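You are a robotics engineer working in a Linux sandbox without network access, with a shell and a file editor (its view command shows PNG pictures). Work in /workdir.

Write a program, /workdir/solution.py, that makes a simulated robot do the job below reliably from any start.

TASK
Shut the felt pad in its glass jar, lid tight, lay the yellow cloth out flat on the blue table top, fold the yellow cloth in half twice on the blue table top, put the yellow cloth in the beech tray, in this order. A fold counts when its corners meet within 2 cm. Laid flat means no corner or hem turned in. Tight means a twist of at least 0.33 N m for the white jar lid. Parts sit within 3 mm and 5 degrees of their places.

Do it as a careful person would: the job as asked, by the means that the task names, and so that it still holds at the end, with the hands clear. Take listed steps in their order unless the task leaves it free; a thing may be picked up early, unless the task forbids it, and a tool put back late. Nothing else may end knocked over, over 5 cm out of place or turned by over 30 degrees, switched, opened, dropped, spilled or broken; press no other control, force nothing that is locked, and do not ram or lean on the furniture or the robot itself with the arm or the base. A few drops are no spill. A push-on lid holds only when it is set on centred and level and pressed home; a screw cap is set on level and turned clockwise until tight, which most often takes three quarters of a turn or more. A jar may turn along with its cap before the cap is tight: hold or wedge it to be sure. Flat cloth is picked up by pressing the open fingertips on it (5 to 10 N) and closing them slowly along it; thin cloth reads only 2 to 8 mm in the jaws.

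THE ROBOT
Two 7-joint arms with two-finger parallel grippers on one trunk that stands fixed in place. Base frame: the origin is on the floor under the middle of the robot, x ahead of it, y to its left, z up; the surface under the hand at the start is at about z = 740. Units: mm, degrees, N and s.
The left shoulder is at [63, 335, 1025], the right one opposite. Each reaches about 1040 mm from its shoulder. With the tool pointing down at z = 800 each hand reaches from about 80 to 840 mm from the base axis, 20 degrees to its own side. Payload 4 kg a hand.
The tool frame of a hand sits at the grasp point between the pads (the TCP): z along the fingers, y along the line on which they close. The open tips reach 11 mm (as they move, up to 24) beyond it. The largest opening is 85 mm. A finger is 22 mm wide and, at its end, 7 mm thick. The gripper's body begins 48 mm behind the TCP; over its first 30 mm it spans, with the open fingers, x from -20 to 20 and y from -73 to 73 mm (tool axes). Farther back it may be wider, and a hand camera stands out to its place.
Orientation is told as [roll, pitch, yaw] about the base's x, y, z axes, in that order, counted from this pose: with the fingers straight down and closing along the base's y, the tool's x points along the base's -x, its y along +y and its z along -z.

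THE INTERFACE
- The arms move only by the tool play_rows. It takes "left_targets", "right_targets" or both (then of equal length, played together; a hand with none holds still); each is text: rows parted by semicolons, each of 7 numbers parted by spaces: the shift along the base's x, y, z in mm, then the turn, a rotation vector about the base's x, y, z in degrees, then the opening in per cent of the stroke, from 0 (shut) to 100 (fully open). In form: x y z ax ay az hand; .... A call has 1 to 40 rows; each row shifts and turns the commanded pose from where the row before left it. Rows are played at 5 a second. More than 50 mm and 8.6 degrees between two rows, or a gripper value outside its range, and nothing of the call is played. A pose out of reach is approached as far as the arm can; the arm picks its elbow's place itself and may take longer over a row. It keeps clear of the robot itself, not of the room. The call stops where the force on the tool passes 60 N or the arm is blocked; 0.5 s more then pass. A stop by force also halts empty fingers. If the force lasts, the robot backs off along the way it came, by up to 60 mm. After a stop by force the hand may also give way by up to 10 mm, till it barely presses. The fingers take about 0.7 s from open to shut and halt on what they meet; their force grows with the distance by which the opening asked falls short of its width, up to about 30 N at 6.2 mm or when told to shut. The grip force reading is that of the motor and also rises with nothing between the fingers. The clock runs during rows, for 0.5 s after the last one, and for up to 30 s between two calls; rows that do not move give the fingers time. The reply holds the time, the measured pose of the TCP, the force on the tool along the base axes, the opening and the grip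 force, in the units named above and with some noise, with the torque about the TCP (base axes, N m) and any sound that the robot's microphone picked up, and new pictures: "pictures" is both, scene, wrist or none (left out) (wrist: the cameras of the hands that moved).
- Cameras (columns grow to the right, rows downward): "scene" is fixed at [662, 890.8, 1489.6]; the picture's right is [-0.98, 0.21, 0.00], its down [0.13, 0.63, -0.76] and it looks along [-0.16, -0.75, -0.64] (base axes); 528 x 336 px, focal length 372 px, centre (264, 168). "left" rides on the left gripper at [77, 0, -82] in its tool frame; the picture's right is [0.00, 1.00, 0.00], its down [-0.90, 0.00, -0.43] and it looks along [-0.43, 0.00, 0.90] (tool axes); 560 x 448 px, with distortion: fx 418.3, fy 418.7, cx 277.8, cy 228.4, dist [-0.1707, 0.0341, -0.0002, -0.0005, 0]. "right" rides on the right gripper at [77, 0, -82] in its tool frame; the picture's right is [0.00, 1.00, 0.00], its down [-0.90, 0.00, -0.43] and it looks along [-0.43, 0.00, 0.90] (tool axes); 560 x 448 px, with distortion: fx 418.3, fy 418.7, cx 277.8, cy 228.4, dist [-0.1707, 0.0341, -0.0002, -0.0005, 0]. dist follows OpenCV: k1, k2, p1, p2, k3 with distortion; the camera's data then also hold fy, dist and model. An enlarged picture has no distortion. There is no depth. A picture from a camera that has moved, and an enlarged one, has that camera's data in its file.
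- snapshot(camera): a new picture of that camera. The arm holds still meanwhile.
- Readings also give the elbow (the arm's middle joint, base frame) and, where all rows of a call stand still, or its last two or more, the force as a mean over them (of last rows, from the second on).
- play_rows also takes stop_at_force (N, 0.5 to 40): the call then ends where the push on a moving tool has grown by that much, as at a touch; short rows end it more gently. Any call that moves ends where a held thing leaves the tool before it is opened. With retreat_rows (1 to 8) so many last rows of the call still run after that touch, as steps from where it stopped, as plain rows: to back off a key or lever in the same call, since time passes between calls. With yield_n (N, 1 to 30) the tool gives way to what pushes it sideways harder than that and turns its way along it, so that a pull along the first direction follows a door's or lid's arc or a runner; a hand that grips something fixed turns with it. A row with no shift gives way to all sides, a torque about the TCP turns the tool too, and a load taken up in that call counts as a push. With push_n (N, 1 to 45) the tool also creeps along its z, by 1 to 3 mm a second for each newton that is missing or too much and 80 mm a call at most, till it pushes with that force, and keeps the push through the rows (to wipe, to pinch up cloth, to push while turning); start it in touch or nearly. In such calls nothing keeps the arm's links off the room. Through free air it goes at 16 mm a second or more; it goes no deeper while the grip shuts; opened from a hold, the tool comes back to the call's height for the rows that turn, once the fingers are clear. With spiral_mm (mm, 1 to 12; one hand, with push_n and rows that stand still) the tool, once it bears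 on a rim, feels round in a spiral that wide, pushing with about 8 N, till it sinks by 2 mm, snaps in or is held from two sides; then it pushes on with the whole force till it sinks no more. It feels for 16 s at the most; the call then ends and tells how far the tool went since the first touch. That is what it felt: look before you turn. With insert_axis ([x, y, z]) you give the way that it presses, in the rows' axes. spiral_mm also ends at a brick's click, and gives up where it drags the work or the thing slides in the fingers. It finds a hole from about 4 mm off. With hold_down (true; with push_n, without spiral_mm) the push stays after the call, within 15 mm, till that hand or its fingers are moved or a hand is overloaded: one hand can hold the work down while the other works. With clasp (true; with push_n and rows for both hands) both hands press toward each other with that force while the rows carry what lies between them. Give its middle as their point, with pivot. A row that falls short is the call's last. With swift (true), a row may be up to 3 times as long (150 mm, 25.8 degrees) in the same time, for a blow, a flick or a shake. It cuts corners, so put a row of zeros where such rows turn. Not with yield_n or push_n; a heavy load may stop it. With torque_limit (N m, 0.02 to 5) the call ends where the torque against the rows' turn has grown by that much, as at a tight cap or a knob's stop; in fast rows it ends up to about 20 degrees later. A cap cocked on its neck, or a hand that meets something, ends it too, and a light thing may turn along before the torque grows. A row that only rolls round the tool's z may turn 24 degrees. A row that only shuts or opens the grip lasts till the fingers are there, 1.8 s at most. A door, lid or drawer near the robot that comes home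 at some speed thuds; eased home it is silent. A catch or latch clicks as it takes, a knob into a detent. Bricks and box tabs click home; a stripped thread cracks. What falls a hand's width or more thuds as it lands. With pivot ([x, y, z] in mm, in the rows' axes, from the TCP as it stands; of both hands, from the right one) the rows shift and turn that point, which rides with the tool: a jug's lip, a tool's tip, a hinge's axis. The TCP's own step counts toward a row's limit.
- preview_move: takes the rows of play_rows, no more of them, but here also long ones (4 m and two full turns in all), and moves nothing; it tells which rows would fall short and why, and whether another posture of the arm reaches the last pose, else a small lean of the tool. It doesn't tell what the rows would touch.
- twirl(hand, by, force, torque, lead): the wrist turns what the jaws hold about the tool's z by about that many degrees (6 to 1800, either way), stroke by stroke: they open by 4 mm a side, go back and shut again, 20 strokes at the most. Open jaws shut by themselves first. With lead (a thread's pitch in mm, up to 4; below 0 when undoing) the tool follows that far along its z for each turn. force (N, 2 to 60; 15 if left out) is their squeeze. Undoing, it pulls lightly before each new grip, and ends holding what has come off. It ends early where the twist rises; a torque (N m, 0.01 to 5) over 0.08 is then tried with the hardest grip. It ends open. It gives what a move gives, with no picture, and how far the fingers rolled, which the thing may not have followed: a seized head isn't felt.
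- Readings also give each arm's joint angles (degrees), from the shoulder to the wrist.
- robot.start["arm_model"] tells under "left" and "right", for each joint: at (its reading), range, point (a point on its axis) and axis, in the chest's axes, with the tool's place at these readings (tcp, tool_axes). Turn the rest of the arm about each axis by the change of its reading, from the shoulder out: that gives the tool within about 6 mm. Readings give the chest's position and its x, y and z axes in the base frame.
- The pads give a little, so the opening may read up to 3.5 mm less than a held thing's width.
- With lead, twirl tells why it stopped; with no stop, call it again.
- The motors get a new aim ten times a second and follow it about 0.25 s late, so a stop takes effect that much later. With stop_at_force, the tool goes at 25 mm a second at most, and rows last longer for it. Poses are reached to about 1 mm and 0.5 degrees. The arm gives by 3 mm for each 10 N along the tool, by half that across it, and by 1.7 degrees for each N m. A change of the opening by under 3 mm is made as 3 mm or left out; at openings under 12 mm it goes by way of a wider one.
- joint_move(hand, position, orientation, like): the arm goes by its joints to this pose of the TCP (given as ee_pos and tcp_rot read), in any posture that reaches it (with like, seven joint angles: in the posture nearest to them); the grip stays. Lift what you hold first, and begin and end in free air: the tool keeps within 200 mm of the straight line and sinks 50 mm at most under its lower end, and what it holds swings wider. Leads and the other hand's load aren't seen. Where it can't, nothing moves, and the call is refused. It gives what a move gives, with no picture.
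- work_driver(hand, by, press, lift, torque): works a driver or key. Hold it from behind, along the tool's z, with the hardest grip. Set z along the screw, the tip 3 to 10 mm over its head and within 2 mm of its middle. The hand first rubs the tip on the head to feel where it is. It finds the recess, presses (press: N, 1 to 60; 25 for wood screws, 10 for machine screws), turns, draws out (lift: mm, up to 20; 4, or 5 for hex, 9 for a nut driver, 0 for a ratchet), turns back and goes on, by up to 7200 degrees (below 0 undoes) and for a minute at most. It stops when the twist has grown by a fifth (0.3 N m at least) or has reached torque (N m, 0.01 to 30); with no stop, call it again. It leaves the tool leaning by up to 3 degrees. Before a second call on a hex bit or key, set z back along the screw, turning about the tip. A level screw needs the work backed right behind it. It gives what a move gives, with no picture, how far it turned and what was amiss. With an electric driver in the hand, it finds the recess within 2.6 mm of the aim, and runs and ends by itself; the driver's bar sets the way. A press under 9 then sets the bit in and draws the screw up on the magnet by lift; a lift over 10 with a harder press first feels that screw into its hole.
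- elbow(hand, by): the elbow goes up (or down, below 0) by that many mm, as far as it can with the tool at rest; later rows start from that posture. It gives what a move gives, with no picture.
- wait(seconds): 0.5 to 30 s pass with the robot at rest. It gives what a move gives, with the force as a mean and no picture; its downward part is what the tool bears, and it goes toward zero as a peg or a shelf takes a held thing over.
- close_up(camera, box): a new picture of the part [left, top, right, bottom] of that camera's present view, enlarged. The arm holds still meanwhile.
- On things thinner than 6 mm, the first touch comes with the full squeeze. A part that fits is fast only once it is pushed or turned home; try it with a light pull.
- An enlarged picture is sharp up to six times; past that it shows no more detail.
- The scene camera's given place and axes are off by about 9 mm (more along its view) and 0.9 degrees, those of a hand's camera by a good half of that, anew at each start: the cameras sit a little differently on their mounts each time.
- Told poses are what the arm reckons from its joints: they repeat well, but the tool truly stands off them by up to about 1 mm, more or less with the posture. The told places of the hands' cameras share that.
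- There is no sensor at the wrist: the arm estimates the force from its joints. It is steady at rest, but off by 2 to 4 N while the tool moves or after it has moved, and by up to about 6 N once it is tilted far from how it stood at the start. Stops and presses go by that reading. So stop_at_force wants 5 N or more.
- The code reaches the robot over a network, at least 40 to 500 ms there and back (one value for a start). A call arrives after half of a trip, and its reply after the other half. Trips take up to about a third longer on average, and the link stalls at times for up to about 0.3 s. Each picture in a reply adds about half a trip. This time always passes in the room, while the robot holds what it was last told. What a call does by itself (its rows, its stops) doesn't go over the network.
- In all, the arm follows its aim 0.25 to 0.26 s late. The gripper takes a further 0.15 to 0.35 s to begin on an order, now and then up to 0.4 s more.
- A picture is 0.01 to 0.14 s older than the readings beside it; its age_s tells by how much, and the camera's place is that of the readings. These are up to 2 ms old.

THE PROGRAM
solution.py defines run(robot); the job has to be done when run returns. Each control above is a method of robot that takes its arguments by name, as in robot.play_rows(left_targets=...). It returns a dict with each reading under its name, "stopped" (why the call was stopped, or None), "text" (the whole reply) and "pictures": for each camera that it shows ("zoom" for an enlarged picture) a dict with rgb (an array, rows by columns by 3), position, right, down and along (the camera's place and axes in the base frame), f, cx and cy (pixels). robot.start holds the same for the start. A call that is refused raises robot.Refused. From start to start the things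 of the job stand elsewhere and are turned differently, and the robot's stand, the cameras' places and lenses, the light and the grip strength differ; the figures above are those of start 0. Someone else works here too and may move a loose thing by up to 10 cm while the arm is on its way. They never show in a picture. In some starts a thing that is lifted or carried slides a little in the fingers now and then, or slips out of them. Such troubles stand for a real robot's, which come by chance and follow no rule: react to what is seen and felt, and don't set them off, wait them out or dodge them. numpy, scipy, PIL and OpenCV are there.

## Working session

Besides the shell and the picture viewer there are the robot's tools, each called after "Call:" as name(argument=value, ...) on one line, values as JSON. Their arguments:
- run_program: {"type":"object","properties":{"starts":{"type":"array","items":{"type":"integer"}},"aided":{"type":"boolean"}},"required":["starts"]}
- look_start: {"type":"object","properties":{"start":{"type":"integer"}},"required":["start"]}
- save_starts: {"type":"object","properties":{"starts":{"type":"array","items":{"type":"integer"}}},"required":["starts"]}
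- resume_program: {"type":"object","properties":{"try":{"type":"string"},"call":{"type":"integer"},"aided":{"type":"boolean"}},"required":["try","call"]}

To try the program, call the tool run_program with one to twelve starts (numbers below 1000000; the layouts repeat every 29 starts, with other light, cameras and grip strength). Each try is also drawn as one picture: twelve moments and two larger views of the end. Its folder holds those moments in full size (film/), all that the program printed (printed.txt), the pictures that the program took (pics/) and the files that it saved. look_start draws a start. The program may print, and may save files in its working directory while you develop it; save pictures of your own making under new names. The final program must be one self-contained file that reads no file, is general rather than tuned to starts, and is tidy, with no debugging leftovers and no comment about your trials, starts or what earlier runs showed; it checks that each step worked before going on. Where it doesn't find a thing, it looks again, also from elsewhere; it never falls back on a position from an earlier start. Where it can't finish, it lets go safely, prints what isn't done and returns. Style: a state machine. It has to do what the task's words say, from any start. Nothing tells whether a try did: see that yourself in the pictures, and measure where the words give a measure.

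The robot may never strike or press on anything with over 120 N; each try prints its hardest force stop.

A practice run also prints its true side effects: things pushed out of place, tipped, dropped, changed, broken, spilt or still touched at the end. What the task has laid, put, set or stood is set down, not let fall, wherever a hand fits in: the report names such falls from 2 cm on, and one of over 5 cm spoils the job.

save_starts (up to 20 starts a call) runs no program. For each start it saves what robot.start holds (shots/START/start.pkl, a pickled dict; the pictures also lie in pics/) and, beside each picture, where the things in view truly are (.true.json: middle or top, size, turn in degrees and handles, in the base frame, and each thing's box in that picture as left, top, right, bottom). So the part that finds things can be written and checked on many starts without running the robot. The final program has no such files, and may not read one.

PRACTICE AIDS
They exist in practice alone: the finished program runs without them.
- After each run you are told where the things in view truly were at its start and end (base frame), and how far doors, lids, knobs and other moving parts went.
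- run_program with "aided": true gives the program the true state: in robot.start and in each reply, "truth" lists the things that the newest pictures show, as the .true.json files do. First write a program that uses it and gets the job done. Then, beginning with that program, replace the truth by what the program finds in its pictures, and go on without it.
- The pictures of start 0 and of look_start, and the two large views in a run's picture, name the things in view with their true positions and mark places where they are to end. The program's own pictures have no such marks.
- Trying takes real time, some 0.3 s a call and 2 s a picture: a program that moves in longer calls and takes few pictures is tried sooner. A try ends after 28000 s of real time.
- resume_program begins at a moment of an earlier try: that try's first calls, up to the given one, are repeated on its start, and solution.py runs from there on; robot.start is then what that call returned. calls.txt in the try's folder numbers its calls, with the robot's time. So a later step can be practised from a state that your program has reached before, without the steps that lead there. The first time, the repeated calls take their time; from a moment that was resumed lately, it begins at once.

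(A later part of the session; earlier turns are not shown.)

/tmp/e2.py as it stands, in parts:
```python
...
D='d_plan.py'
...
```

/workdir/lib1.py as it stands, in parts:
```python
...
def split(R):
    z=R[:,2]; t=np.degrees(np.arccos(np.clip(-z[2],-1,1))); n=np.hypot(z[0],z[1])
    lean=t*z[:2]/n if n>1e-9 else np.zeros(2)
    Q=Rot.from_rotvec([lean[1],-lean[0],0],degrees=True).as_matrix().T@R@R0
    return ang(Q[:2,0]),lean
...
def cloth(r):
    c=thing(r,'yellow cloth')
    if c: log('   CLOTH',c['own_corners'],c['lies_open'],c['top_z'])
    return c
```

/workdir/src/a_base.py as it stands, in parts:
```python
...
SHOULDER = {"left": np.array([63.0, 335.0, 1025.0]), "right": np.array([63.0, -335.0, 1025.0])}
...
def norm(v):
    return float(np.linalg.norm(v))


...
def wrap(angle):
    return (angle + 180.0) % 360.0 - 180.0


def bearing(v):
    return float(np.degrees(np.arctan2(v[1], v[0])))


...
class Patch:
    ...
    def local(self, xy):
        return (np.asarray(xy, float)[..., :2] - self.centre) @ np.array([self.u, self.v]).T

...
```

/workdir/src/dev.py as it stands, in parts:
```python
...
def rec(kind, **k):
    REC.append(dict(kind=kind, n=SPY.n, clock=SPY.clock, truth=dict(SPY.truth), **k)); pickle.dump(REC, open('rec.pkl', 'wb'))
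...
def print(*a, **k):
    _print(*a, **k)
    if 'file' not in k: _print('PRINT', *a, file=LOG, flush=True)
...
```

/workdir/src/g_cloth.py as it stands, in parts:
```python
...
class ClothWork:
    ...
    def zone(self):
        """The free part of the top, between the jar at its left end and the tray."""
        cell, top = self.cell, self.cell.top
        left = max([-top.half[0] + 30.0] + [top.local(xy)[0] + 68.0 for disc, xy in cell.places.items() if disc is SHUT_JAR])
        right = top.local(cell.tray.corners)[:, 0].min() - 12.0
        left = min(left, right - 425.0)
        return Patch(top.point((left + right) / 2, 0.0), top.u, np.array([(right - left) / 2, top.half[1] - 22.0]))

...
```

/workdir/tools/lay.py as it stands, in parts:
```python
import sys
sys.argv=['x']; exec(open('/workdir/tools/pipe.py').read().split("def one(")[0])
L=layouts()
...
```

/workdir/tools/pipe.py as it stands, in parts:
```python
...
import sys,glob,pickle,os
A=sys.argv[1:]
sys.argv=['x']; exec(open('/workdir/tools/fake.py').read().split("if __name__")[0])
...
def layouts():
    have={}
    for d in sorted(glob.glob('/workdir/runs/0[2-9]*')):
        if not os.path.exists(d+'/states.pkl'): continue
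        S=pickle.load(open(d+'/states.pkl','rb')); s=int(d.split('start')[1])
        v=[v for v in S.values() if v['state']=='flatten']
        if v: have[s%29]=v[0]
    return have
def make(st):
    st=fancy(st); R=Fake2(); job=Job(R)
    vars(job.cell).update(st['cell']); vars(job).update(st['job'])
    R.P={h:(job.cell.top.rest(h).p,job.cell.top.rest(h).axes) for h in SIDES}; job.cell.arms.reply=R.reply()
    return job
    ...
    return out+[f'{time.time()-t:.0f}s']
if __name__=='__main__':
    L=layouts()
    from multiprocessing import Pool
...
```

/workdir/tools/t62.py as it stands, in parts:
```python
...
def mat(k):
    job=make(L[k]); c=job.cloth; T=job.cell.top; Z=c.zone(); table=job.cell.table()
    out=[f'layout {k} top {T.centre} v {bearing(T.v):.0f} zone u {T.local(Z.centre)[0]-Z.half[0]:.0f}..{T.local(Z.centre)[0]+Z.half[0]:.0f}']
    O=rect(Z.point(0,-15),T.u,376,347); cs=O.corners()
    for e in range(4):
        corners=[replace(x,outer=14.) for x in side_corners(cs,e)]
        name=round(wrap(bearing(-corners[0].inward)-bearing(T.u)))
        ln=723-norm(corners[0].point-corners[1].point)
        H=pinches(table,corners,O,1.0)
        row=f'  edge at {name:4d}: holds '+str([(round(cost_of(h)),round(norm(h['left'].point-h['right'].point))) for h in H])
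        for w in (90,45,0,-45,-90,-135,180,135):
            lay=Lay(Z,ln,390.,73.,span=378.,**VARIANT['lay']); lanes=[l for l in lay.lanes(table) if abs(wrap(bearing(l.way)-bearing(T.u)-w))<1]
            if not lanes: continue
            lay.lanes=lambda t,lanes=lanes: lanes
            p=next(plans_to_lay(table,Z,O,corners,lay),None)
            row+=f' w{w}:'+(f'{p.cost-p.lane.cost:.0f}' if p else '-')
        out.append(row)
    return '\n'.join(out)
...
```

```bash
cd /workdir; cat > tools/f6.py <<'E'
# fold-2 corner offsets in the frame of the fold (a: toward the crease, b: toward the side with the cloth's own corners)
import sys,glob,pickle,numpy as np
for d in sorted(sum([glob.glob(f'/workdir/runs/{a}*') for a in sys.argv[1:]],[])):
    try: R=pickle.load(open(d+'/rec.pkl','rb'))
    except Exception: continue
    pre=None
    for r in R:
        if r['kind']!='look' or 'yellow cloth' not in r['truth']: continue
        q=np.array(r['truth']['yellow cloth']['own_corners'],float); D=np.linalg.norm(q[:,None]-q,axis=2)
        s=r.get('sides')
        if s is None: pre=None; continue
        if len(s)==2:
            a=0; b=int(np.argsort(D[0])[1]); c,e=[i for i in range(4) if i not in(a,b)]
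            if abs(c-a)%2==0: c,e=e,c
            i=[a,b,c,e] if q[a,2]+q[c,2]>=q[b,2]+q[e,2] else [b,a,e,c]
            cr=r['crease']; pre=(i,max(D[i[0],i[2]],D[i[1],i[3]]),[(q[i[1]]-q[i[0]])[:2]@cr,(q[i[3]]-q[i[2]])[:2]@cr],D[i[1],i[3]]-D[i[0],i[2]]); first=True
        elif pre and pre[1]<365:
            i=pre[0]; cr=r['crease']; ax=np.array([cr,s[0]*np.array([-cr[1],cr[0]])])
            if first: order=np.argsort(-q[:,2]); 
            Q=q[:,:2]@ax.T; Q-=Q.mean(0)
            nm={i[0]:'U',i[1]:'W',i[2]:'U',i[3]:'W'}
            print(d.split('/')[-1],r['n'],'first' if first else '     ',f'pre W-U {pre[2][0]:.0f} {pre[2][1]:.0f} lenW-U {pre[3]:.0f} |',' '.join(f'{nm[k]}({Q[k,0]:.0f},{Q[k,1]:.0f},z{q[k,2]-740:.0f})' for k in order),f'max {D.max():.0f}'); first=False
E
python tools/f6.py 04 05 06 07
```

```text
068_start119 500 first pre W-U 82 2 lenW-U -81 | U(-3,3,z5) W(-6,-4,z4) W(-0,-0,z3) U(9,1,z1) max 15
068_start119 527       pre W-U 82 2 lenW-U -81 | U(-4,-1,z5) W(-2,-5,z4) W(-1,0,z3) U(7,5,z1) max 14
068_start122 256 first pre W-U 3 2 lenW-U 9 | U(-1,-1,z7) W(-6,-6,z4) W(-4,2,z3) U(10,6,z3) max 21
068_start122 277       pre W-U 3 2 lenW-U 9 | U(14,5,z14) W(-3,-8,z11) W(-13,0,z10) U(2,3,z8) max 28
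068_start135 424 first pre W-U 1 2 lenW-U -0 | U(14,15,z4) W(-12,-13,z3) U(-8,-12,z1) W(6,11,z1) max 38
069_start122 34 first pre W-U 3 2 lenW-U 9 | U(-1,0,z7) W(-3,-1,z5) W(-2,0,z4) U(5,1,z2) max 9
069_start122 46       pre W-U 3 2 lenW-U 9 | U(-1,1,z7) W(-3,-1,z5) W(-2,-0,z4) U(5,1,z2) max 9
069_start122 58       pre W-U 3 2 lenW-U 9 | U(-0,1,z7) W(-3,-1,z5) W(-3,-0,z4) U(6,1,z2) max 9
069_start122 70       pre W-U 3 2 lenW-U 9 | U(0,1,z7) W(-3,-2,z5) W(-2,-1,z4) U(5,1,z2) max 9
069_start122 82       pre W-U 3 2 lenW-U 9 | U(0,1,z8) W(-3,-1,z6) W(-2,-0,z4) U(5,1,z2) max 9
069_start122 94       pre W-U 3 2 lenW-U 9 | U(0,1,z8) W(-3,-1,z6) W(-2,-0,z4) U(5,1,z2) max 9
069_start122 106       pre W-U 3 2 lenW-U 9 | U(-1,1,z8) W(-3,-1,z6) W(-2,-0,z4) U(5,1,z2) max 9
069_start122 118       pre W-U 3 2 lenW-U 9 | U(-1,-0,z7) W(-3,-1,z5) W(-2,1,z4) U(5,1,z2) max 9
069_start122 130       pre W-U 3 2 lenW-U 9 | U(-1,-0,z7) W(-3,-1,z5) W(-2,1,z4) U(5,1,z2) max 9
069_start122 142       pre W-U 3 2 lenW-U 9 | U(-1,-0,z6) W(-3,-1,z5) W(-2,1,z4) U(6,1,z2) max 10
069_start122 154       pre W-U 3 2 lenW-U 9 | U(-1,-0,z7) W(-3,-1,z5) W(-2,-0,z4) U(5,2,z2) max 9
069_start122 166       pre W-U 3 2 lenW-U 9 | U(-1,-1,z7) W(-3,-2,z5) W(-2,0,z4) U(5,2,z2) max 9
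071_start122 30 first pre W-U 3 2 lenW-U 9 | U(-6,-3,z7) U(18,6,z3) W(-9,-5,z1) W(-2,3,z1) max 30
072_start122 30 first pre W-U 3 2 lenW-U 9 | U(-11,-5,z5) W(2,6,z4) W(-7,-6,z3) U(17,5,z2) max 30
074_start150 272 first pre W-U -4 1 lenW-U 6 | U(-3,-2,z8) W(-6,2,z2) W(-3,-3,z1) U(12,2,z1) max 18
074_start150 293       pre W-U -4 1 lenW-U 6 | U(10,-4,z14) W(-7,2,z9) W(-7,-1,z7) U(4,3,z7) max 19
076_start200 490 first pre W-U -1 1 lenW-U 1 | W(20,-17,z1) W(-37,-12,z1) U(-34,1,z1) U(52,28,z1) max 98
```

```bash
cd /workdir; cat > tools/f6.py <<'E'
# fold-2 corner offsets in the frame of the fold (a: toward the crease, b: toward the side with the cloth's own corners)
import sys,glob,pickle,numpy as np
for d in sorted(sum([glob.glob(f'/workdir/runs/{a}*') for a in sys.argv[1:]],[])):
    try: R=pickle.load(open(d+'/rec.pkl','rb'))
    except Exception: continue
    pre=None; way=None; n=0
    for r in R:
        if r['kind']=='plan':
            way=r['way'] if r['fold'] else None; n=n+1 if r['fold'] else 0; plan=r; first=True
        if r['kind']!='look' or 'yellow cloth' not in r['truth'] or way is None: continue
        q=np.array(r['truth']['yellow cloth']['own_corners'],float); D=np.linalg.norm(q[:,None]-q,axis=2)
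        if D.max()>300:
            a=0; b=int(np.argsort(D[0])[1]); c,e=[i for i in range(4) if i not in(a,b)]
            if abs(c-a)%2==0: c,e=e,c
            i=[a,b,c,e] if q[a,2]+q[c,2]>=q[b,2]+q[e,2] else [b,a,e,c]
            cr=way; pre=(i,max(D[i[0],i[2]],D[i[1],i[3]]),[(q[i[1]]-q[i[0]])[:2]@cr,(q[i[3]]-q[i[2]])[:2]@cr],D[i[1],i[3]]-D[i[0],i[2]])
        elif pre and pre[1]<365 and D.max()<45:
            i=pre[0]; cr=r.get('crease'); cr=way if cr is None else cr; side=np.array([-cr[1],cr[0]]); side*=np.sign(side@(q[:,:2].mean(0)-r['points'].mean(0))); ax=np.array([cr,side])
            if first: order=np.argsort(-q[:,2]); 
            Q=q[:,:2]@ax.T; Q-=Q.mean(0)
            nm={i[0]:'U',i[1]:'W',i[2]:'U',i[3]:'W'}
            print(d.split('/')[-1],r['n'],'first' if first else '     ',f'pre W-U {pre[2][0]:.0f} {pre[2][1]:.0f} lenW-U {pre[3]:.0f} |',' '.join(f'{nm[k]}({Q[k,0]:.0f},{Q[k,1]:.0f},z{q[k,2]-740:.0f})' for k in order),f'max {D.max():.0f}'); first=False
E
python tools/f6.py 02 04 05 060 061 062 063 068 074 076; grep -n "more" src_ctx_0705/g_cloth.py | head
```

```text
021_start6 201 first pre W-U 38 17 lenW-U -29 | W(12,-16,z6) U(-6,3,z4) W(3,5,z1) U(-10,9,z1) max 34
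024_start6 36 first pre W-U 5 1 lenW-U -0 | U(-5,-1,z8) W(-3,-3,z6) W(-0,-1,z3) U(9,4,z1) max 17
025_start24 165 first pre W-U 1 8 lenW-U 2 | U(-2,0,z11) W(-6,-3,z2) U(8,4,z1) W(-0,-1,z1) max 16
028_start12 217 first pre W-U 5 4 lenW-U 1 | U(-3,3,z8) W(-4,-2,z5) W(-2,-5,z1) U(10,3,z1) max 15
043_start59 219 first pre W-U 1 6 lenW-U -2 | U(-2,-0,z5) W(-4,-3,z2) U(11,5,z1) W(-4,-2,z1) max 17
043_start59 236       pre W-U 1 6 lenW-U -2 | U(4,2,z12) W(-3,-2,z10) U(4,2,z7) W(-4,-2,z8) max 9
043_start59 239       pre W-U 1 6 lenW-U -2 | U(4,2,z12) W(-3,-2,z10) U(4,2,z7) W(-4,-2,z8) max 9
043_start59 395 first pre W-U 2 8 lenW-U 0 | U(-2,-0,z7) W(-4,-1,z6) W(-1,-2,z4) U(8,4,z1) max 14
043_start59 412       pre W-U 2 8 lenW-U 0 | U(5,1,z12) W(-3,-1,z12) W(-3,-1,z10) U(1,2,z7) max 8
062_start102 260 first pre W-U -20 -26 lenW-U 16 | U(-0,4,z4) U(14,-16,z4) W(6,12,z4) W(-19,0,z1) max 37
062_start102 280       pre W-U -20 -26 lenW-U 16 | U(-2,2,z9) U(16,-15,z10) W(-2,6,z7) W(-12,7,z8) max 36
062_start105 498 first pre W-U -1 4 lenW-U 10 | U(-1,-0,z6) U(8,4,z1) W(0,2,z1) W(-7,-5,z1) max 18
062_start105 518       pre W-U -1 4 lenW-U 10 | U(4,-2,z17) U(5,3,z7) W(-7,2,z8) W(-1,-3,z10) max 14
062_start112 297 first pre W-U 3 -0 lenW-U 5 | U(5,6,z5) W(2,3,z4) U(8,1,z2) W(-14,-9,z1) max 24
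062_start112 317       pre W-U 3 -0 lenW-U 5 | U(9,9,z9) W(6,5,z9) U(2,-1,z9) W(-17,-13,z9) max 34
062_start88 216 first pre W-U 3 3 lenW-U 2 | U(6,3,z7) W(2,2,z4) W(-12,-8,z3) U(4,2,z1) max 21
062_start88 237       pre W-U 3 3 lenW-U 2 | U(17,5,z14) W(13,4,z11) W(-21,-8,z9) U(-10,-0,z7) max 40
062_start95 219 first pre W-U -1 -0 lenW-U 2 | U(-1,0,z7) W(-4,3,z5) W(-2,-1,z3) U(7,-2,z1) max 13
062_start95 239       pre W-U -1 -0 lenW-U 2 | U(4,-1,z13) W(-5,2,z11) W(-4,0,z9) U(4,-2,z7) max 11
068_start119 500 first pre W-U 82 2 lenW-U -81 | U(-3,3,z5) W(-6,-4,z4) W(-0,-0,z3) U(9,1,z1) max 15
068_start119 527       pre W-U 82 2 lenW-U -81 | U(-4,-1,z5) W(-2,-5,z4) W(-1,0,z3) U(7,5,z1) max 14
068_start122 256 first pre W-U 3 2 lenW-U 9 | U(-1,-1,z7) W(-6,-6,z4) W(-4,2,z3) U(10,6,z3) max 21
068_start122 277       pre W-U 3 2 lenW-U 9 | U(14,5,z14) W(-3,-8,z11) W(-13,0,z10) U(2,3,z8) max 28
068_start135 424 first pre W-U 1 2 lenW-U -0 | U(14,15,z4) W(-12,-13,z3) U(-8,-12,z1) W(6,11,z1) max 38
074_start148 331 first pre W-U 2 1 lenW-U -2 | W(-0,-6,z4) W(-8,2,z2) U(-9,-6,z1) U(17,11,z1) max 31
074_start150 272 first pre W-U -4 1 lenW-U 6 | U(-3,-2,z8) W(-6,2,z2) W(-3,-3,z1) U(12,2,z1) max 18
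074_start150 293       pre W-U -4 1 lenW-U 6 | U(10,-4,z14) W(-7,2,z9) W(-7,-1,z7) U(4,3,z7) max 19
403:        The lower half takes the longer way round the fingers, so it is given a little more. Tells whether there was a way."""
410:        more = at(turned(-way, -turn), 0.0) * (2.0 if self.folded else 3.0)
411:        plan.carry.holds = {side: hold.shifted(more) for side, hold in plan.carry.holds.items()}
```

```bash
cd /workdir; cat tools/f1.py; python tools/f1.py 2>&1 | cut -c1-210 | tail -62; grep -n "more" runs/074_start150/solution.py | head -5
```

```text
import re,sys,glob,numpy as np
rows=[]
for d in sorted(glob.glob('/workdir/runs/0*')):
    if d.split('/')[-1]<'043': continue
    try: L=open(d+'/log.txt').read().split('\n')
    except: continue
    st=''; plan=None; q0=None; hung=''
    for l in L:
        if l.startswith('STATE'): st=l.split()[1]
        if 'PLAN fold True' in l and st=='flatten': plan=l; hung=''
        if plan and 'now hung' in l: hung=re.search(r'q (\[\[.*\]\])',l)[1]
        if 'LOOK' in l and ' q [' in l:
            q=np.array(eval(re.search(r'q (\[\[.*\]\])',l)[1]),float); D=np.linalg.norm(q[:,None]-q,axis=2)
            if st=='flatten': q0=D; plan=None; sh=l.split()[2]
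            elif st=='second_fold' and plan:
                c='01' if D[0,1]+D[2,3]<D[0,3]+D[1,2] else '03'; e=(D[0,1],D[2,3]) if c=='01' else (D[0,3],D[1,2])
                m=re.search(r'turn (-?\d+).*way (-?\d+) edge (\[.*?\]) (.*)',plan)
                rows.append((abs(int(m[1]))>30,c,d.split('/')[-1],sh,'%.0f %.0f'%e,'turn',m[1],'way',m[2],m[3],re.sub(' +',' ',m[4]),'est',re.search(r'miss (\w+)',l)[1])); plan=None
for r in sorted(rows): print(*r[1:])
01 043_start61 1.004 12 4 turn 1 way 90 [ -68 -214] l[-296 -10] cl89 tilt0 r[ 55 -15] cl89 tilt0 est 7
01 043_start64 1.010 5 14 turn -0 way 90 [-126 -153] l[-333 -18] cl90 tilt0 r[ 21 -16] cl90 tilt0 est 2
01 043_start70 1.000 12 9 turn 2 way 90 [-131 -217] l[-277 -7] cl88 tilt0 r[ 71 -17] cl88 tilt0 est 8
01 045_start78 1.001 6 5 turn 3 way 90 [-124 -149] l[-315 22] cl87 tilt0 r[36 6] cl87 tilt0 est 5
01 048_start78 1.004 30 13 turn 1 way 90 [-125 -150] l[-297 5] cl89 tilt0 r[54 1] cl89 tilt0 est 6
01 048_start81 0.961 31 28 turn -1 way 90 [-168 -147] l[-346 -20] cl91 tilt0 r[ 8 -16] cl91 tilt0 est 45
01 048_start85 0.974 15 38 turn -1 way 90 [-110 -149] l[-219 -1] cl91 tilt0 r[133 5] cl91 tilt0 est 35
01 062_start101 1.002 9 5 turn -6 way 90 [-124 -214] l[-262 -13] cl96 tilt0 r[86 20] cl96 tilt8 est 6
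01 062_start355 0.996 42 22 turn -2 way 90 [-161 -148] l[-324 0] cl92 tilt0 r[28 10] cl92 tilt0 est 37
01 062_start87 0.997 1 3 turn -1 way 90 [ -89 -148] l[-231 2] cl91 tilt0 r[118 8] cl91 tilt0 est 6
01 062_start92 0.997 5 3 turn -1 way 90 [ -88 -150] l[-207 25] cl91 tilt0 r[140 29] cl91 tilt0 est 6
01 074_start147 0.991 4 9 turn 1 way -90 [-128   -3] l[-315 17] cl89 tilt0 r[35 10] cl89 tilt0 est 2
01 076_start191 0.994 3 3 turn 8 way -90 [-168  -38] l[-374 3] cl82 tilt0 r[-28 -42] cl82 tilt0 est 4
01 076_start193 0.997 5 3 turn 2 way 90 [-169 -149] l[-350 -21] cl88 tilt0 r[ -2 -30] cl88 tilt0 est 3
01 076_start195 0.998 7 4 turn -2 way 90 [ -99 -149] l[-315 -20] cl92 tilt0 r[31 -7] cl92 tilt0 est 5
03 043_start59 1.011 2 6 turn -0 way 90 [-120 -153] l[-285 -16] cl-90 tilt0 r[ 46 -16] cl-90 tilt0 est 8
03 043_start59 1.013 2 9 turn 0 way 90 [-121 -153] l[-286 -14] cl-90 tilt0 r[ 46 -15] cl-90 tilt0 est 4
03 043_start61 1.007 4 6 turn 1 way 90 [ -65 -214] l[-287 -16] cl89 tilt0 r[ 44 -24] cl89 tilt0 est 6
03 043_start66 1.010 19 12 turn 0 way 90 [-171 -150] l[-344 0] cl90 tilt0 r[-13 -1] cl90 tilt0 est 8
03 048_start71 1.020 6 8 turn -0 way 90 [-164 -153] l[-332 -16] cl90 tilt0 r[ 0 -16] cl90 tilt0 est 3
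03 048_start72 0.969 37 19 turn -1 way 90 [-174 -213] l[-288 -16] cl-89 tilt0 r[ 42 -11] cl-89 tilt0 est 49
03 048_start79 1.018 3 5 turn 0 way 90 [-187  -93] l[-310 -12] cl-90 tilt0 r[ 23 -12] cl-90 tilt0 est 3
03 048_start84 0.965 36 33 turn -0 way 90 [-131 -150] l[-290 -6] cl90 tilt0 r[45 -5] cl90 tilt0 est 50
03 062_start105 1.010 4 16 turn -1 way 90 [-165 -212] l[-329 -37] cl-89 tilt0 r[ 3 -33] cl-89 tilt0 est 4
03 062_start112 1.010 7 2 turn 1 way 90 [-164 -152] l[-320 -1] cl89 tilt0 r[11 -8] cl89 tilt0 est 8
03 062_start88 0.997 3 6 turn 4 way 90 [ -74 -152] l[-243 6] cl86 tilt0 r[ 79 -15] cl86 tilt0 est 8
03 062_start95 0.995 5 4 turn -2 way 90 [-180 -214] l[-328 -23] cl-88 tilt0 r[ 0 -11] cl-88 tilt0 est 5
03 068_start119 1.000 126 4 turn -1 way 90 [-116 -210] l[-307 -7] cl-89 tilt0 r[20 -3] cl-89 tilt0 est 5
03 068_start122 0.995 11 4 turn 1 way 90 [-128 -153] l[-324 -10] cl89 tilt0 r[ 5 -14] cl89 tilt0 est 4
03 068_start135 1.014 1 3 turn 0 way 90 [-167 -152] l[-351 12] cl90 tilt0 r[-18 9] cl90 tilt0 est 1
03 068_start136 1.007 1 6 turn 2 way 90 [-124 -151] l[-317 -31] cl88 tilt0 r[ 14 -42] cl88 tilt0 est 4
03 074_start146 1.000 3 8 turn -8 way 90 [ -74 -209] l[-194 -1] cl-82 tilt0 r[131 42] cl-82 tilt8 est 10
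03 074_start148 0.999 5 2 turn 7 way -90 [-66   2] l[-302 16] cl83 tilt0 r[ 25 -24] cl83 tilt0 est 1
03 074_start150 0.995 7 5 turn -3 way 90 [ -88 -214] l[-259 -23] cl-87 tilt0 r[67 -5] cl-87 tilt0 est 4
03 074_start151 1.019 3 2 turn -4 way 90 [-132 -215] l[-305 16] cl-86 tilt0 r[28 40] cl-86 tilt0 est 0
03 074_start161 1.002 8 13 turn -5 way 0 [-154  -37] l[-164 182] cl5 tilt24 r[-133 -146] cl5 tilt40 est 14
03 076_start200 0.994 5 7 turn -0 way 90 [ -93 -222] l[-263 -4] cl90 tilt0 r[64 -4] cl90 tilt0 est 2
01 045_start82 0.998 23 9 turn 89 way 90 [-174 -209] l[-126 153] cl1 tilt8 r[-123 -199] cl1 tilt24 est 4
01 062_start98 0.994 15 17 turn -86 way 90 [-143 -212] l[-106 -197] cl176 tilt16 r[-84 153] cl176 tilt0 est 11
01 068_start127 1.007 13 20 turn -88 way 90 [-141 -211] l[-103 -199] cl178 tilt16 r[-88 153] cl178 tilt0 est 4
01 068_start132 1.006 33 13 turn 92 way 90 [-148 -209] l[-126 187] cl-2 tilt24 r[-141 -164] cl-2 tilt40 est 36
01 068_start140 1.003 17 31 turn 92 way 90 [-175 -209] l[-124 138] cl-2 tilt8 r[-134 -214] cl-2 tilt24 est 32
03 062_start102 1.010 21 35 turn 92 way 90 [ -97 -209] l[-144 139] cl-2 tilt16 r[-154 -194] cl-2 tilt32 est 7
03 068_start120 1.000 16 2 turn -89 way 90 [-120 -205] l[-164 -170] cl-1 tilt8 r[-156 162] cl-1 tilt0 est 17
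03 068_start120 1.006 39 29 turn -90 way 90 [-120 -205] l[-211 -212] cl-0 tilt0 r[-209 119] cl-0 tilt0 est 31
03 074_start145 1.003 46 27 turn 95 way 90 [-128 -214] l[-21 185] cl-5 tilt24 r[ -50 -144] cl-5 tilt24 est 18
960:        more = surcharge(plan)
961:        if more is not None:
962:            plan.cost += more
1186:        """The view of a hand's camera on the target from this far or a little more; None if the hand can't get there."""
1786:                raise Trouble("the fingers caught more than the top layer")
```

```bash
cd /workdir; cat > tools/geo.py <<'E'
import sys
A=sys.argv[1:]; sys.argv=['x']; exec(open('/workdir/tools/pipe.py').read().split("if __name__=='__main__':\n    L=")[0].replace("A=sys.argv[1:]",""))
L=layouts()
for k in sorted(L):
    if A and str(k) not in A: continue
    job=make(L[k]); T=job.cell.top; Z=job.cloth.zone()
    print(k,'top',T.centre.astype(int),f'v {bearing(T.v):.0f}','zone u',T.local(Z.corners)[:2,0].astype(int),'tray',T.local(job.cell.tray.centre).astype(int),f'{wrap(bearing(job.cell.tray.u)-bearing(T.u)):.0f}','sh L',T.local(SHOULDER['left']).astype(int),'R',T.local(SHOULDER['right']).astype(int),'jar',[T.local(x).astype(int).tolist() for x in job.cell.places.values()])
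E
python tools/geo.py; grep -h EDGES runs/076*/log.txt runs/074*/log.txt | head -30; grep -E "PLAN|LOOK|EDGES|PULL" runs/076_start184/log.txt | cut -c1-150
```

```text
0 top [606   9] v -0 zone u [-394  137] tray [321 -32] 118 sh L [-323 -544] R [ 346 -542] jar [[-462, -197]]
1 top [647 -84] v 0 zone u [-387  146] tray [283 -84] 90 sh L [-419 -584] R [ 250 -585] jar [[-455, -162]]
2 top [702 -82] v 0 zone u [-393  138] tray [314  47] 112 sh L [-421 -637] R [ 248 -641] jar [[-461, -195]]
3 top [ 702 -138] v 0 zone u [-394  160] tray [314  37] -98 sh L [-473 -639] R [ 196 -640] jar [[-462, -196]]
4 top [ 500 -490] v -45 zone u [-395  143] tray [293  70] -96 sh L [-276 -892] R [ 198 -419] jar [[-463, -194]]
5 top [599   8] v -0 zone u [-393  132] tray [314  -3] -117 sh L [-326 -536] R [ 343 -535] jar [[-461, 165]]
6 top [ 644 -137] v -0 zone u [-401  137] tray [300 -18] 103 sh L [-468 -585] R [ 201 -580] jar [[-469, -198]]
7 top [499 -41] v -0 zone u [-393   70] tray [214 -79] -93 sh L [-375 -436] R [ 294 -436] jar [[-461, -192]]
8 top [652 -34] v 0 zone u [-399   47] tray [227  50] 115 sh L [-370 -588] R [ 299 -590] jar [[-467, -197]]
9 top [547  10] v -0 zone u [-392  127] tray [299  33] -108 sh L [-323 -485] R [ 346 -483] jar [[-460, -193]]
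10 top [558 501] v 45 zone u [-398   52] tray [238   0] 59 sh L [-235 -467] R [ 236 -943] jar [[-466, -195]]
11 top [ 435 -550] v -45 zone u [-393  114] tray [280 -65] -75 sh L [-366 -887] R [ 109 -416] jar [[-461, -195]]
12 top [692 -38] v -0 zone u [-396  135] tray [311  -7] 112 sh L [-373 -629] R [ 296 -629] jar [[-464, -193]]
13 top [653 -81] v -0 zone u [-390   60] tray [217  37] -100 sh L [-416 -590] R [ 253 -590] jar [[-458, -196]]
14 top [697   2] v 0 zone u [-393  143] tray [293  34] 96 sh L [-337 -631] R [ 332 -637] jar [[-461, -196]]
15 top [597 473] v 45 zone u [-398  118] tray [278  54] 79 sh L [-278 -477] R [ 197 -948] jar [[-466, -195]]
16 top [589 473] v 45 zone u [-398   96] tray [255 -20] 79 sh L [-277 -468] R [ 194 -944] jar [[-466, -196]]
17 top [654  16] v -0 zone u [-398   60] tray [222 -30] 102 sh L [-316 -592] R [ 353 -590] jar [[-466, -195]]
18 top [702 -40] v 0 zone u [-393   62] tray [250 -30] 124 sh L [-376 -638] R [ 293 -640] jar [[-461, -194]]
19 top [494 -38] v -0 zone u [-393   54] tray [222 -18] 106 sh L [-373 -431] R [ 296 -431] jar [[-461, 166]]
20 top [506 -47] v 0 zone u [-396  145] tray [293  60] -95 sh L [-384 -441] R [ 285 -444] jar [[-464, 183]]
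21 top [496 -40] v 0 zone u [-394  122] tray [278  11] -99 sh L [-376 -432] R [ 293 -434] jar [[-462, 166]]
22 top [ 574 -559] v -45 zone u [-394   42] tray [205 -39] -77 sh L [-273 -993] R [ 201 -520] jar [[-462, -192]]
23 top [649 -84] v -1 zone u [-393   56] tray [221 -26] -104 sh L [-414 -590] R [ 255 -584] jar [[-461, -194]]
24 top [624 431] v 45 zone u [-393   41] tray [200   2] 79 sh L [-330 -464] R [ 141 -939] jar [[-461, -192]]
25 top [604 -34] v 0 zone u [-406   77] tray [266  10] -124 sh L [-373 -538] R [ 296 -543] jar [[-474, -195]]
26 top [656 -90] v -0 zone u [-399  125] tray [298  20] -109 sh L [-423 -594] R [ 246 -592] jar [[-467, -205]]
27 top [597 -33] v -0 zone u [-397  177] tray [339  20] 102 sh L [-367 -535] R [ 302 -533] jar [[-465, 163]]
  EDGES {-90.0: 189.0, 0.0: 103.0, 90.0: 123.0, -180.0: 120.0}
  EDGES {-90.0: 191.0, 0.0: 207.0, 90.0: 450.0, -180.0: 155.0}
  EDGES {-90.0: 158.0, 0.0: 32.0, 90.0: 14.0, -180.0: 74.0}
  EDGES {-90.0: 323.0, 0.0: 224.0, 90.0: 450.0, -180.0: 450.0}
  EDGES {-90.0: 200.0, 0.0: 239.0, 90.0: 450.0, -180.0: 148.0}
  EDGES {-90.0: 194.0, 0.0: 93.0, 90.0: 114.0, -180.0: 160.0}
  EDGES {-90.0: 280.0, 0.0: 202.0, 90.0: 450.0, -180.0: 311.0}
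  EDGES {-90.0: 197.0, 0.0: 64.0, 90.0: 71.0, -180.0: 203.0}
  EDGES {-90.0: 137.0, 0.0: 10.0, 90.0: 0.0, -180.0: 57.0}
  EDGES {-90.0: 137.0, 0.0: 15.0, 90.0: 0.0, -180.0: 44.0}
  EDGES {-90.0: 276.0, 0.0: 205.0, 90.0: 450.0, -180.0: 308.0}
  EDGES {-90.0: 168.0, 0.0: 66.0, 90.0: 68.0, -180.0: 85.0}
  EDGES {-90.0: 159.0, 0.0: 39.0, 90.0: 17.0, -180.0: 79.0}
  EDGES {-90.0: 167.0, 0.0: 67.0, 90.0: 54.0, -180.0: 80.0}
  EDGES {-90.0: 188.0, 0.0: 103.0, 90.0: 122.0, -180.0: 117.0}
  EDGES {-90.0: 185.0, 0.0: 110.0, 90.0: 123.0, -180.0: 116.0}
  EDGES {-90.0: 158.0, 0.0: 33.0, 90.0: 15.0, -180.0: 77.0}
  EDGES {-90.0: 167.0, 0.0: 73.0, 90.0: 49.0, -180.0: 73.0}
  EDGES {-90.0: 184.0, 0.0: 64.0, 90.0: 62.0, -180.0: 149.0}
  EDGES {-90.0: 146.0, 0.0: 15.0, 90.0: 0.0, -180.0: 65.0}
  EDGES {-90.0: 324.0, 0.0: 225.0, 90.0: 450.0, -180.0: 450.0}
  EDGES {-90.0: 204.0, 0.0: 249.0, 90.0: 450.0, -180.0: 150.0}
  EDGES {-90.0: 276.0, 0.0: 200.0, 90.0: 450.0, -180.0: 315.0}
  EDGES {-90.0: 138.0, 0.0: 15.0, 90.0: 0.0, -180.0: 44.0}
  LOOK share 0.258 whole True flat False sides [217. 204. 232. 144.] miss None TRUE open 0.26 top 815.0 q [[494, 505, 741], [559, 387, 741], [627, 573
  EDGES {-90.0: 323.0, 0.0: 224.0, 90.0: 450.0, -180.0: 450.0}
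  PLAN fold False span 209->370.0 cost 185 turn -56 way -180 edge [-9  0] l[-144   41] cl-12 tilt0 r[ 28 -75] cl177 tilt40
  LOOK share 0.440 whole True flat False sides [324.  71. 360. 287.] miss None TRUE open 0.44 top 792.0 q [[417, 561, 741], [204, 598, 749], [460, 548
  PLAN fold False span 169->0.0 cost 267 turn 32 flip way -180 edge [ -9 -65] l[-141   -3] cl131 tilt0 r[-231 -145] cl38 tilt48
  LOOK share 0.378 whole True flat False sides [290. 250. 111. 298.] miss None TRUE open 0.39 top 780.0 q [[287, 520, 763], [187, 508, 662], [294, 708
  PLAN fold False span 164->370.0 cost 201 turn 38 flip way -180 edge [  2 -17] l[-161  -53] cl-163 tilt0 r[-262 -183] cl-124 tilt48
  LOOK share 0.648 whole True flat False sides [340. 254. 264. 309.] miss None TRUE open 0.65 top 787.0 q [[228, 613, 753], [340, 334, 706], [571, 599
  PLAN fold False span 253->0.0 cost 166 turn -8 flip way -180 edge [  2 -38] l[-105   61] cl-169 tilt0 r[ -71 -190] cl-176 tilt24
  LOOK share 0.613 whole True flat False sides [299. 274. 305. 264.] miss None TRUE open 0.61 top 774.0 q [[371, 373, 741], [269, 493, 774], [450, 746
  PLAN fold False span 179->0.0 cost 167 turn 5 flip way -180 edge [ -9 -68] l[-81 -17] cl172 tilt0 r[ -97 -195] cl176 tilt24
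  LOOK share 0.550 whole True flat False sides [289. 260. 301. 231.] miss None TRUE open 0.55 top 783.0 q [[266, 542, 749], [424, 451, 783], [621, 577
  PLAN fold False span 212->0.0 cost 179 turn 8 way -180 edge [ -9 -28] l[-193   69] cl-20 tilt0 r[-224 -140] cl31 tilt48
  LOOK share 0.710 whole True flat False sides [374. 191. 345. 310.] miss None TRUE open 0.7 top 770.0 q [[184, 593, 741], [453, 491, 741], [578, 789,
  PLAN fold False span 287->378.0 cost 329 turn 4 whole way -180 edge [ -9 -23] l[-274  118] cl10 tilt0 r[-292 -167] cl57 tilt48
  LOOK share 0.625 whole True flat False sides [375. 150. 378. 334.] miss None TRUE open 0.63 top 766.0 q [[156, 585, 745], [467, 532, 753], [515, 890
  PLAN fold False span 178->0.0 cost 270 turn 38 flip way -180 edge [ -9 -48] l[-138   -9] cl127 tilt0 r[-248 -149] cl36 tilt48
  LOOK share 0.545 whole True flat False sides [229. 258. 330. 272.] miss None TRUE open 0.54 top 784.0 q [[219, 520, 758], [423, 695, 769], [593, 580
  PLAN fold False span 126->370.0 cost 167 turn 13 flip way -180 edge [ -9 -17] l[-83  31] cl-136 tilt0 r[-111  -91] cl-168 tilt48
  LOOK share 0.547 whole True flat False sides [235. 263. 325. 255.] miss None TRUE open 0.54 top 778.0 q [[231, 521, 759], [423, 698, 768], [598, 579
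  PLAN fold False span 171->370.0 cost 180 turn 22 flip way -180 edge [-9  0] l[-70  41] cl-137 tilt0 r[-133 -116] cl-169 tilt40
  LOOK share 0.473 whole True flat False sides [309. 246. 205. 268.] miss None TRUE open 0.47 top 788.0 q [[249, 428, 712], [500, 497, 753], [356, 735
  PLAN fold False span 0->0.0 cost 49 turn -110 way -180 edge [ -9 -50] l[-173 -144] cl155 tilt0
  LOOK share 0.280 whole True flat False sides [269. 210. 206. 131.] miss None TRUE open 0.29 top 792.0 q [[327, 599, 743], [344, 558, 741], [496, 496
  PLAN fold False span 127->370.0 cost 185 turn -111 way -180 edge [-9  0] l[-212  -99] cl108 tilt0 r[-94 -53] cl-171 tilt48
  LOOK share 0.750 whole True flat False sides [326. 298. 333. 307.] miss None TRUE open 0.74 top 774.0 q [[507, 600, 741], [343, 776, 741], [123, 579
  PLAN fold False span 265->378.0 cost 223 turn -5 whole way 0 edge [-335  -23] l[-117   55] cl-166 tilt0 r[ -93 -208] cl-176 tilt24
```

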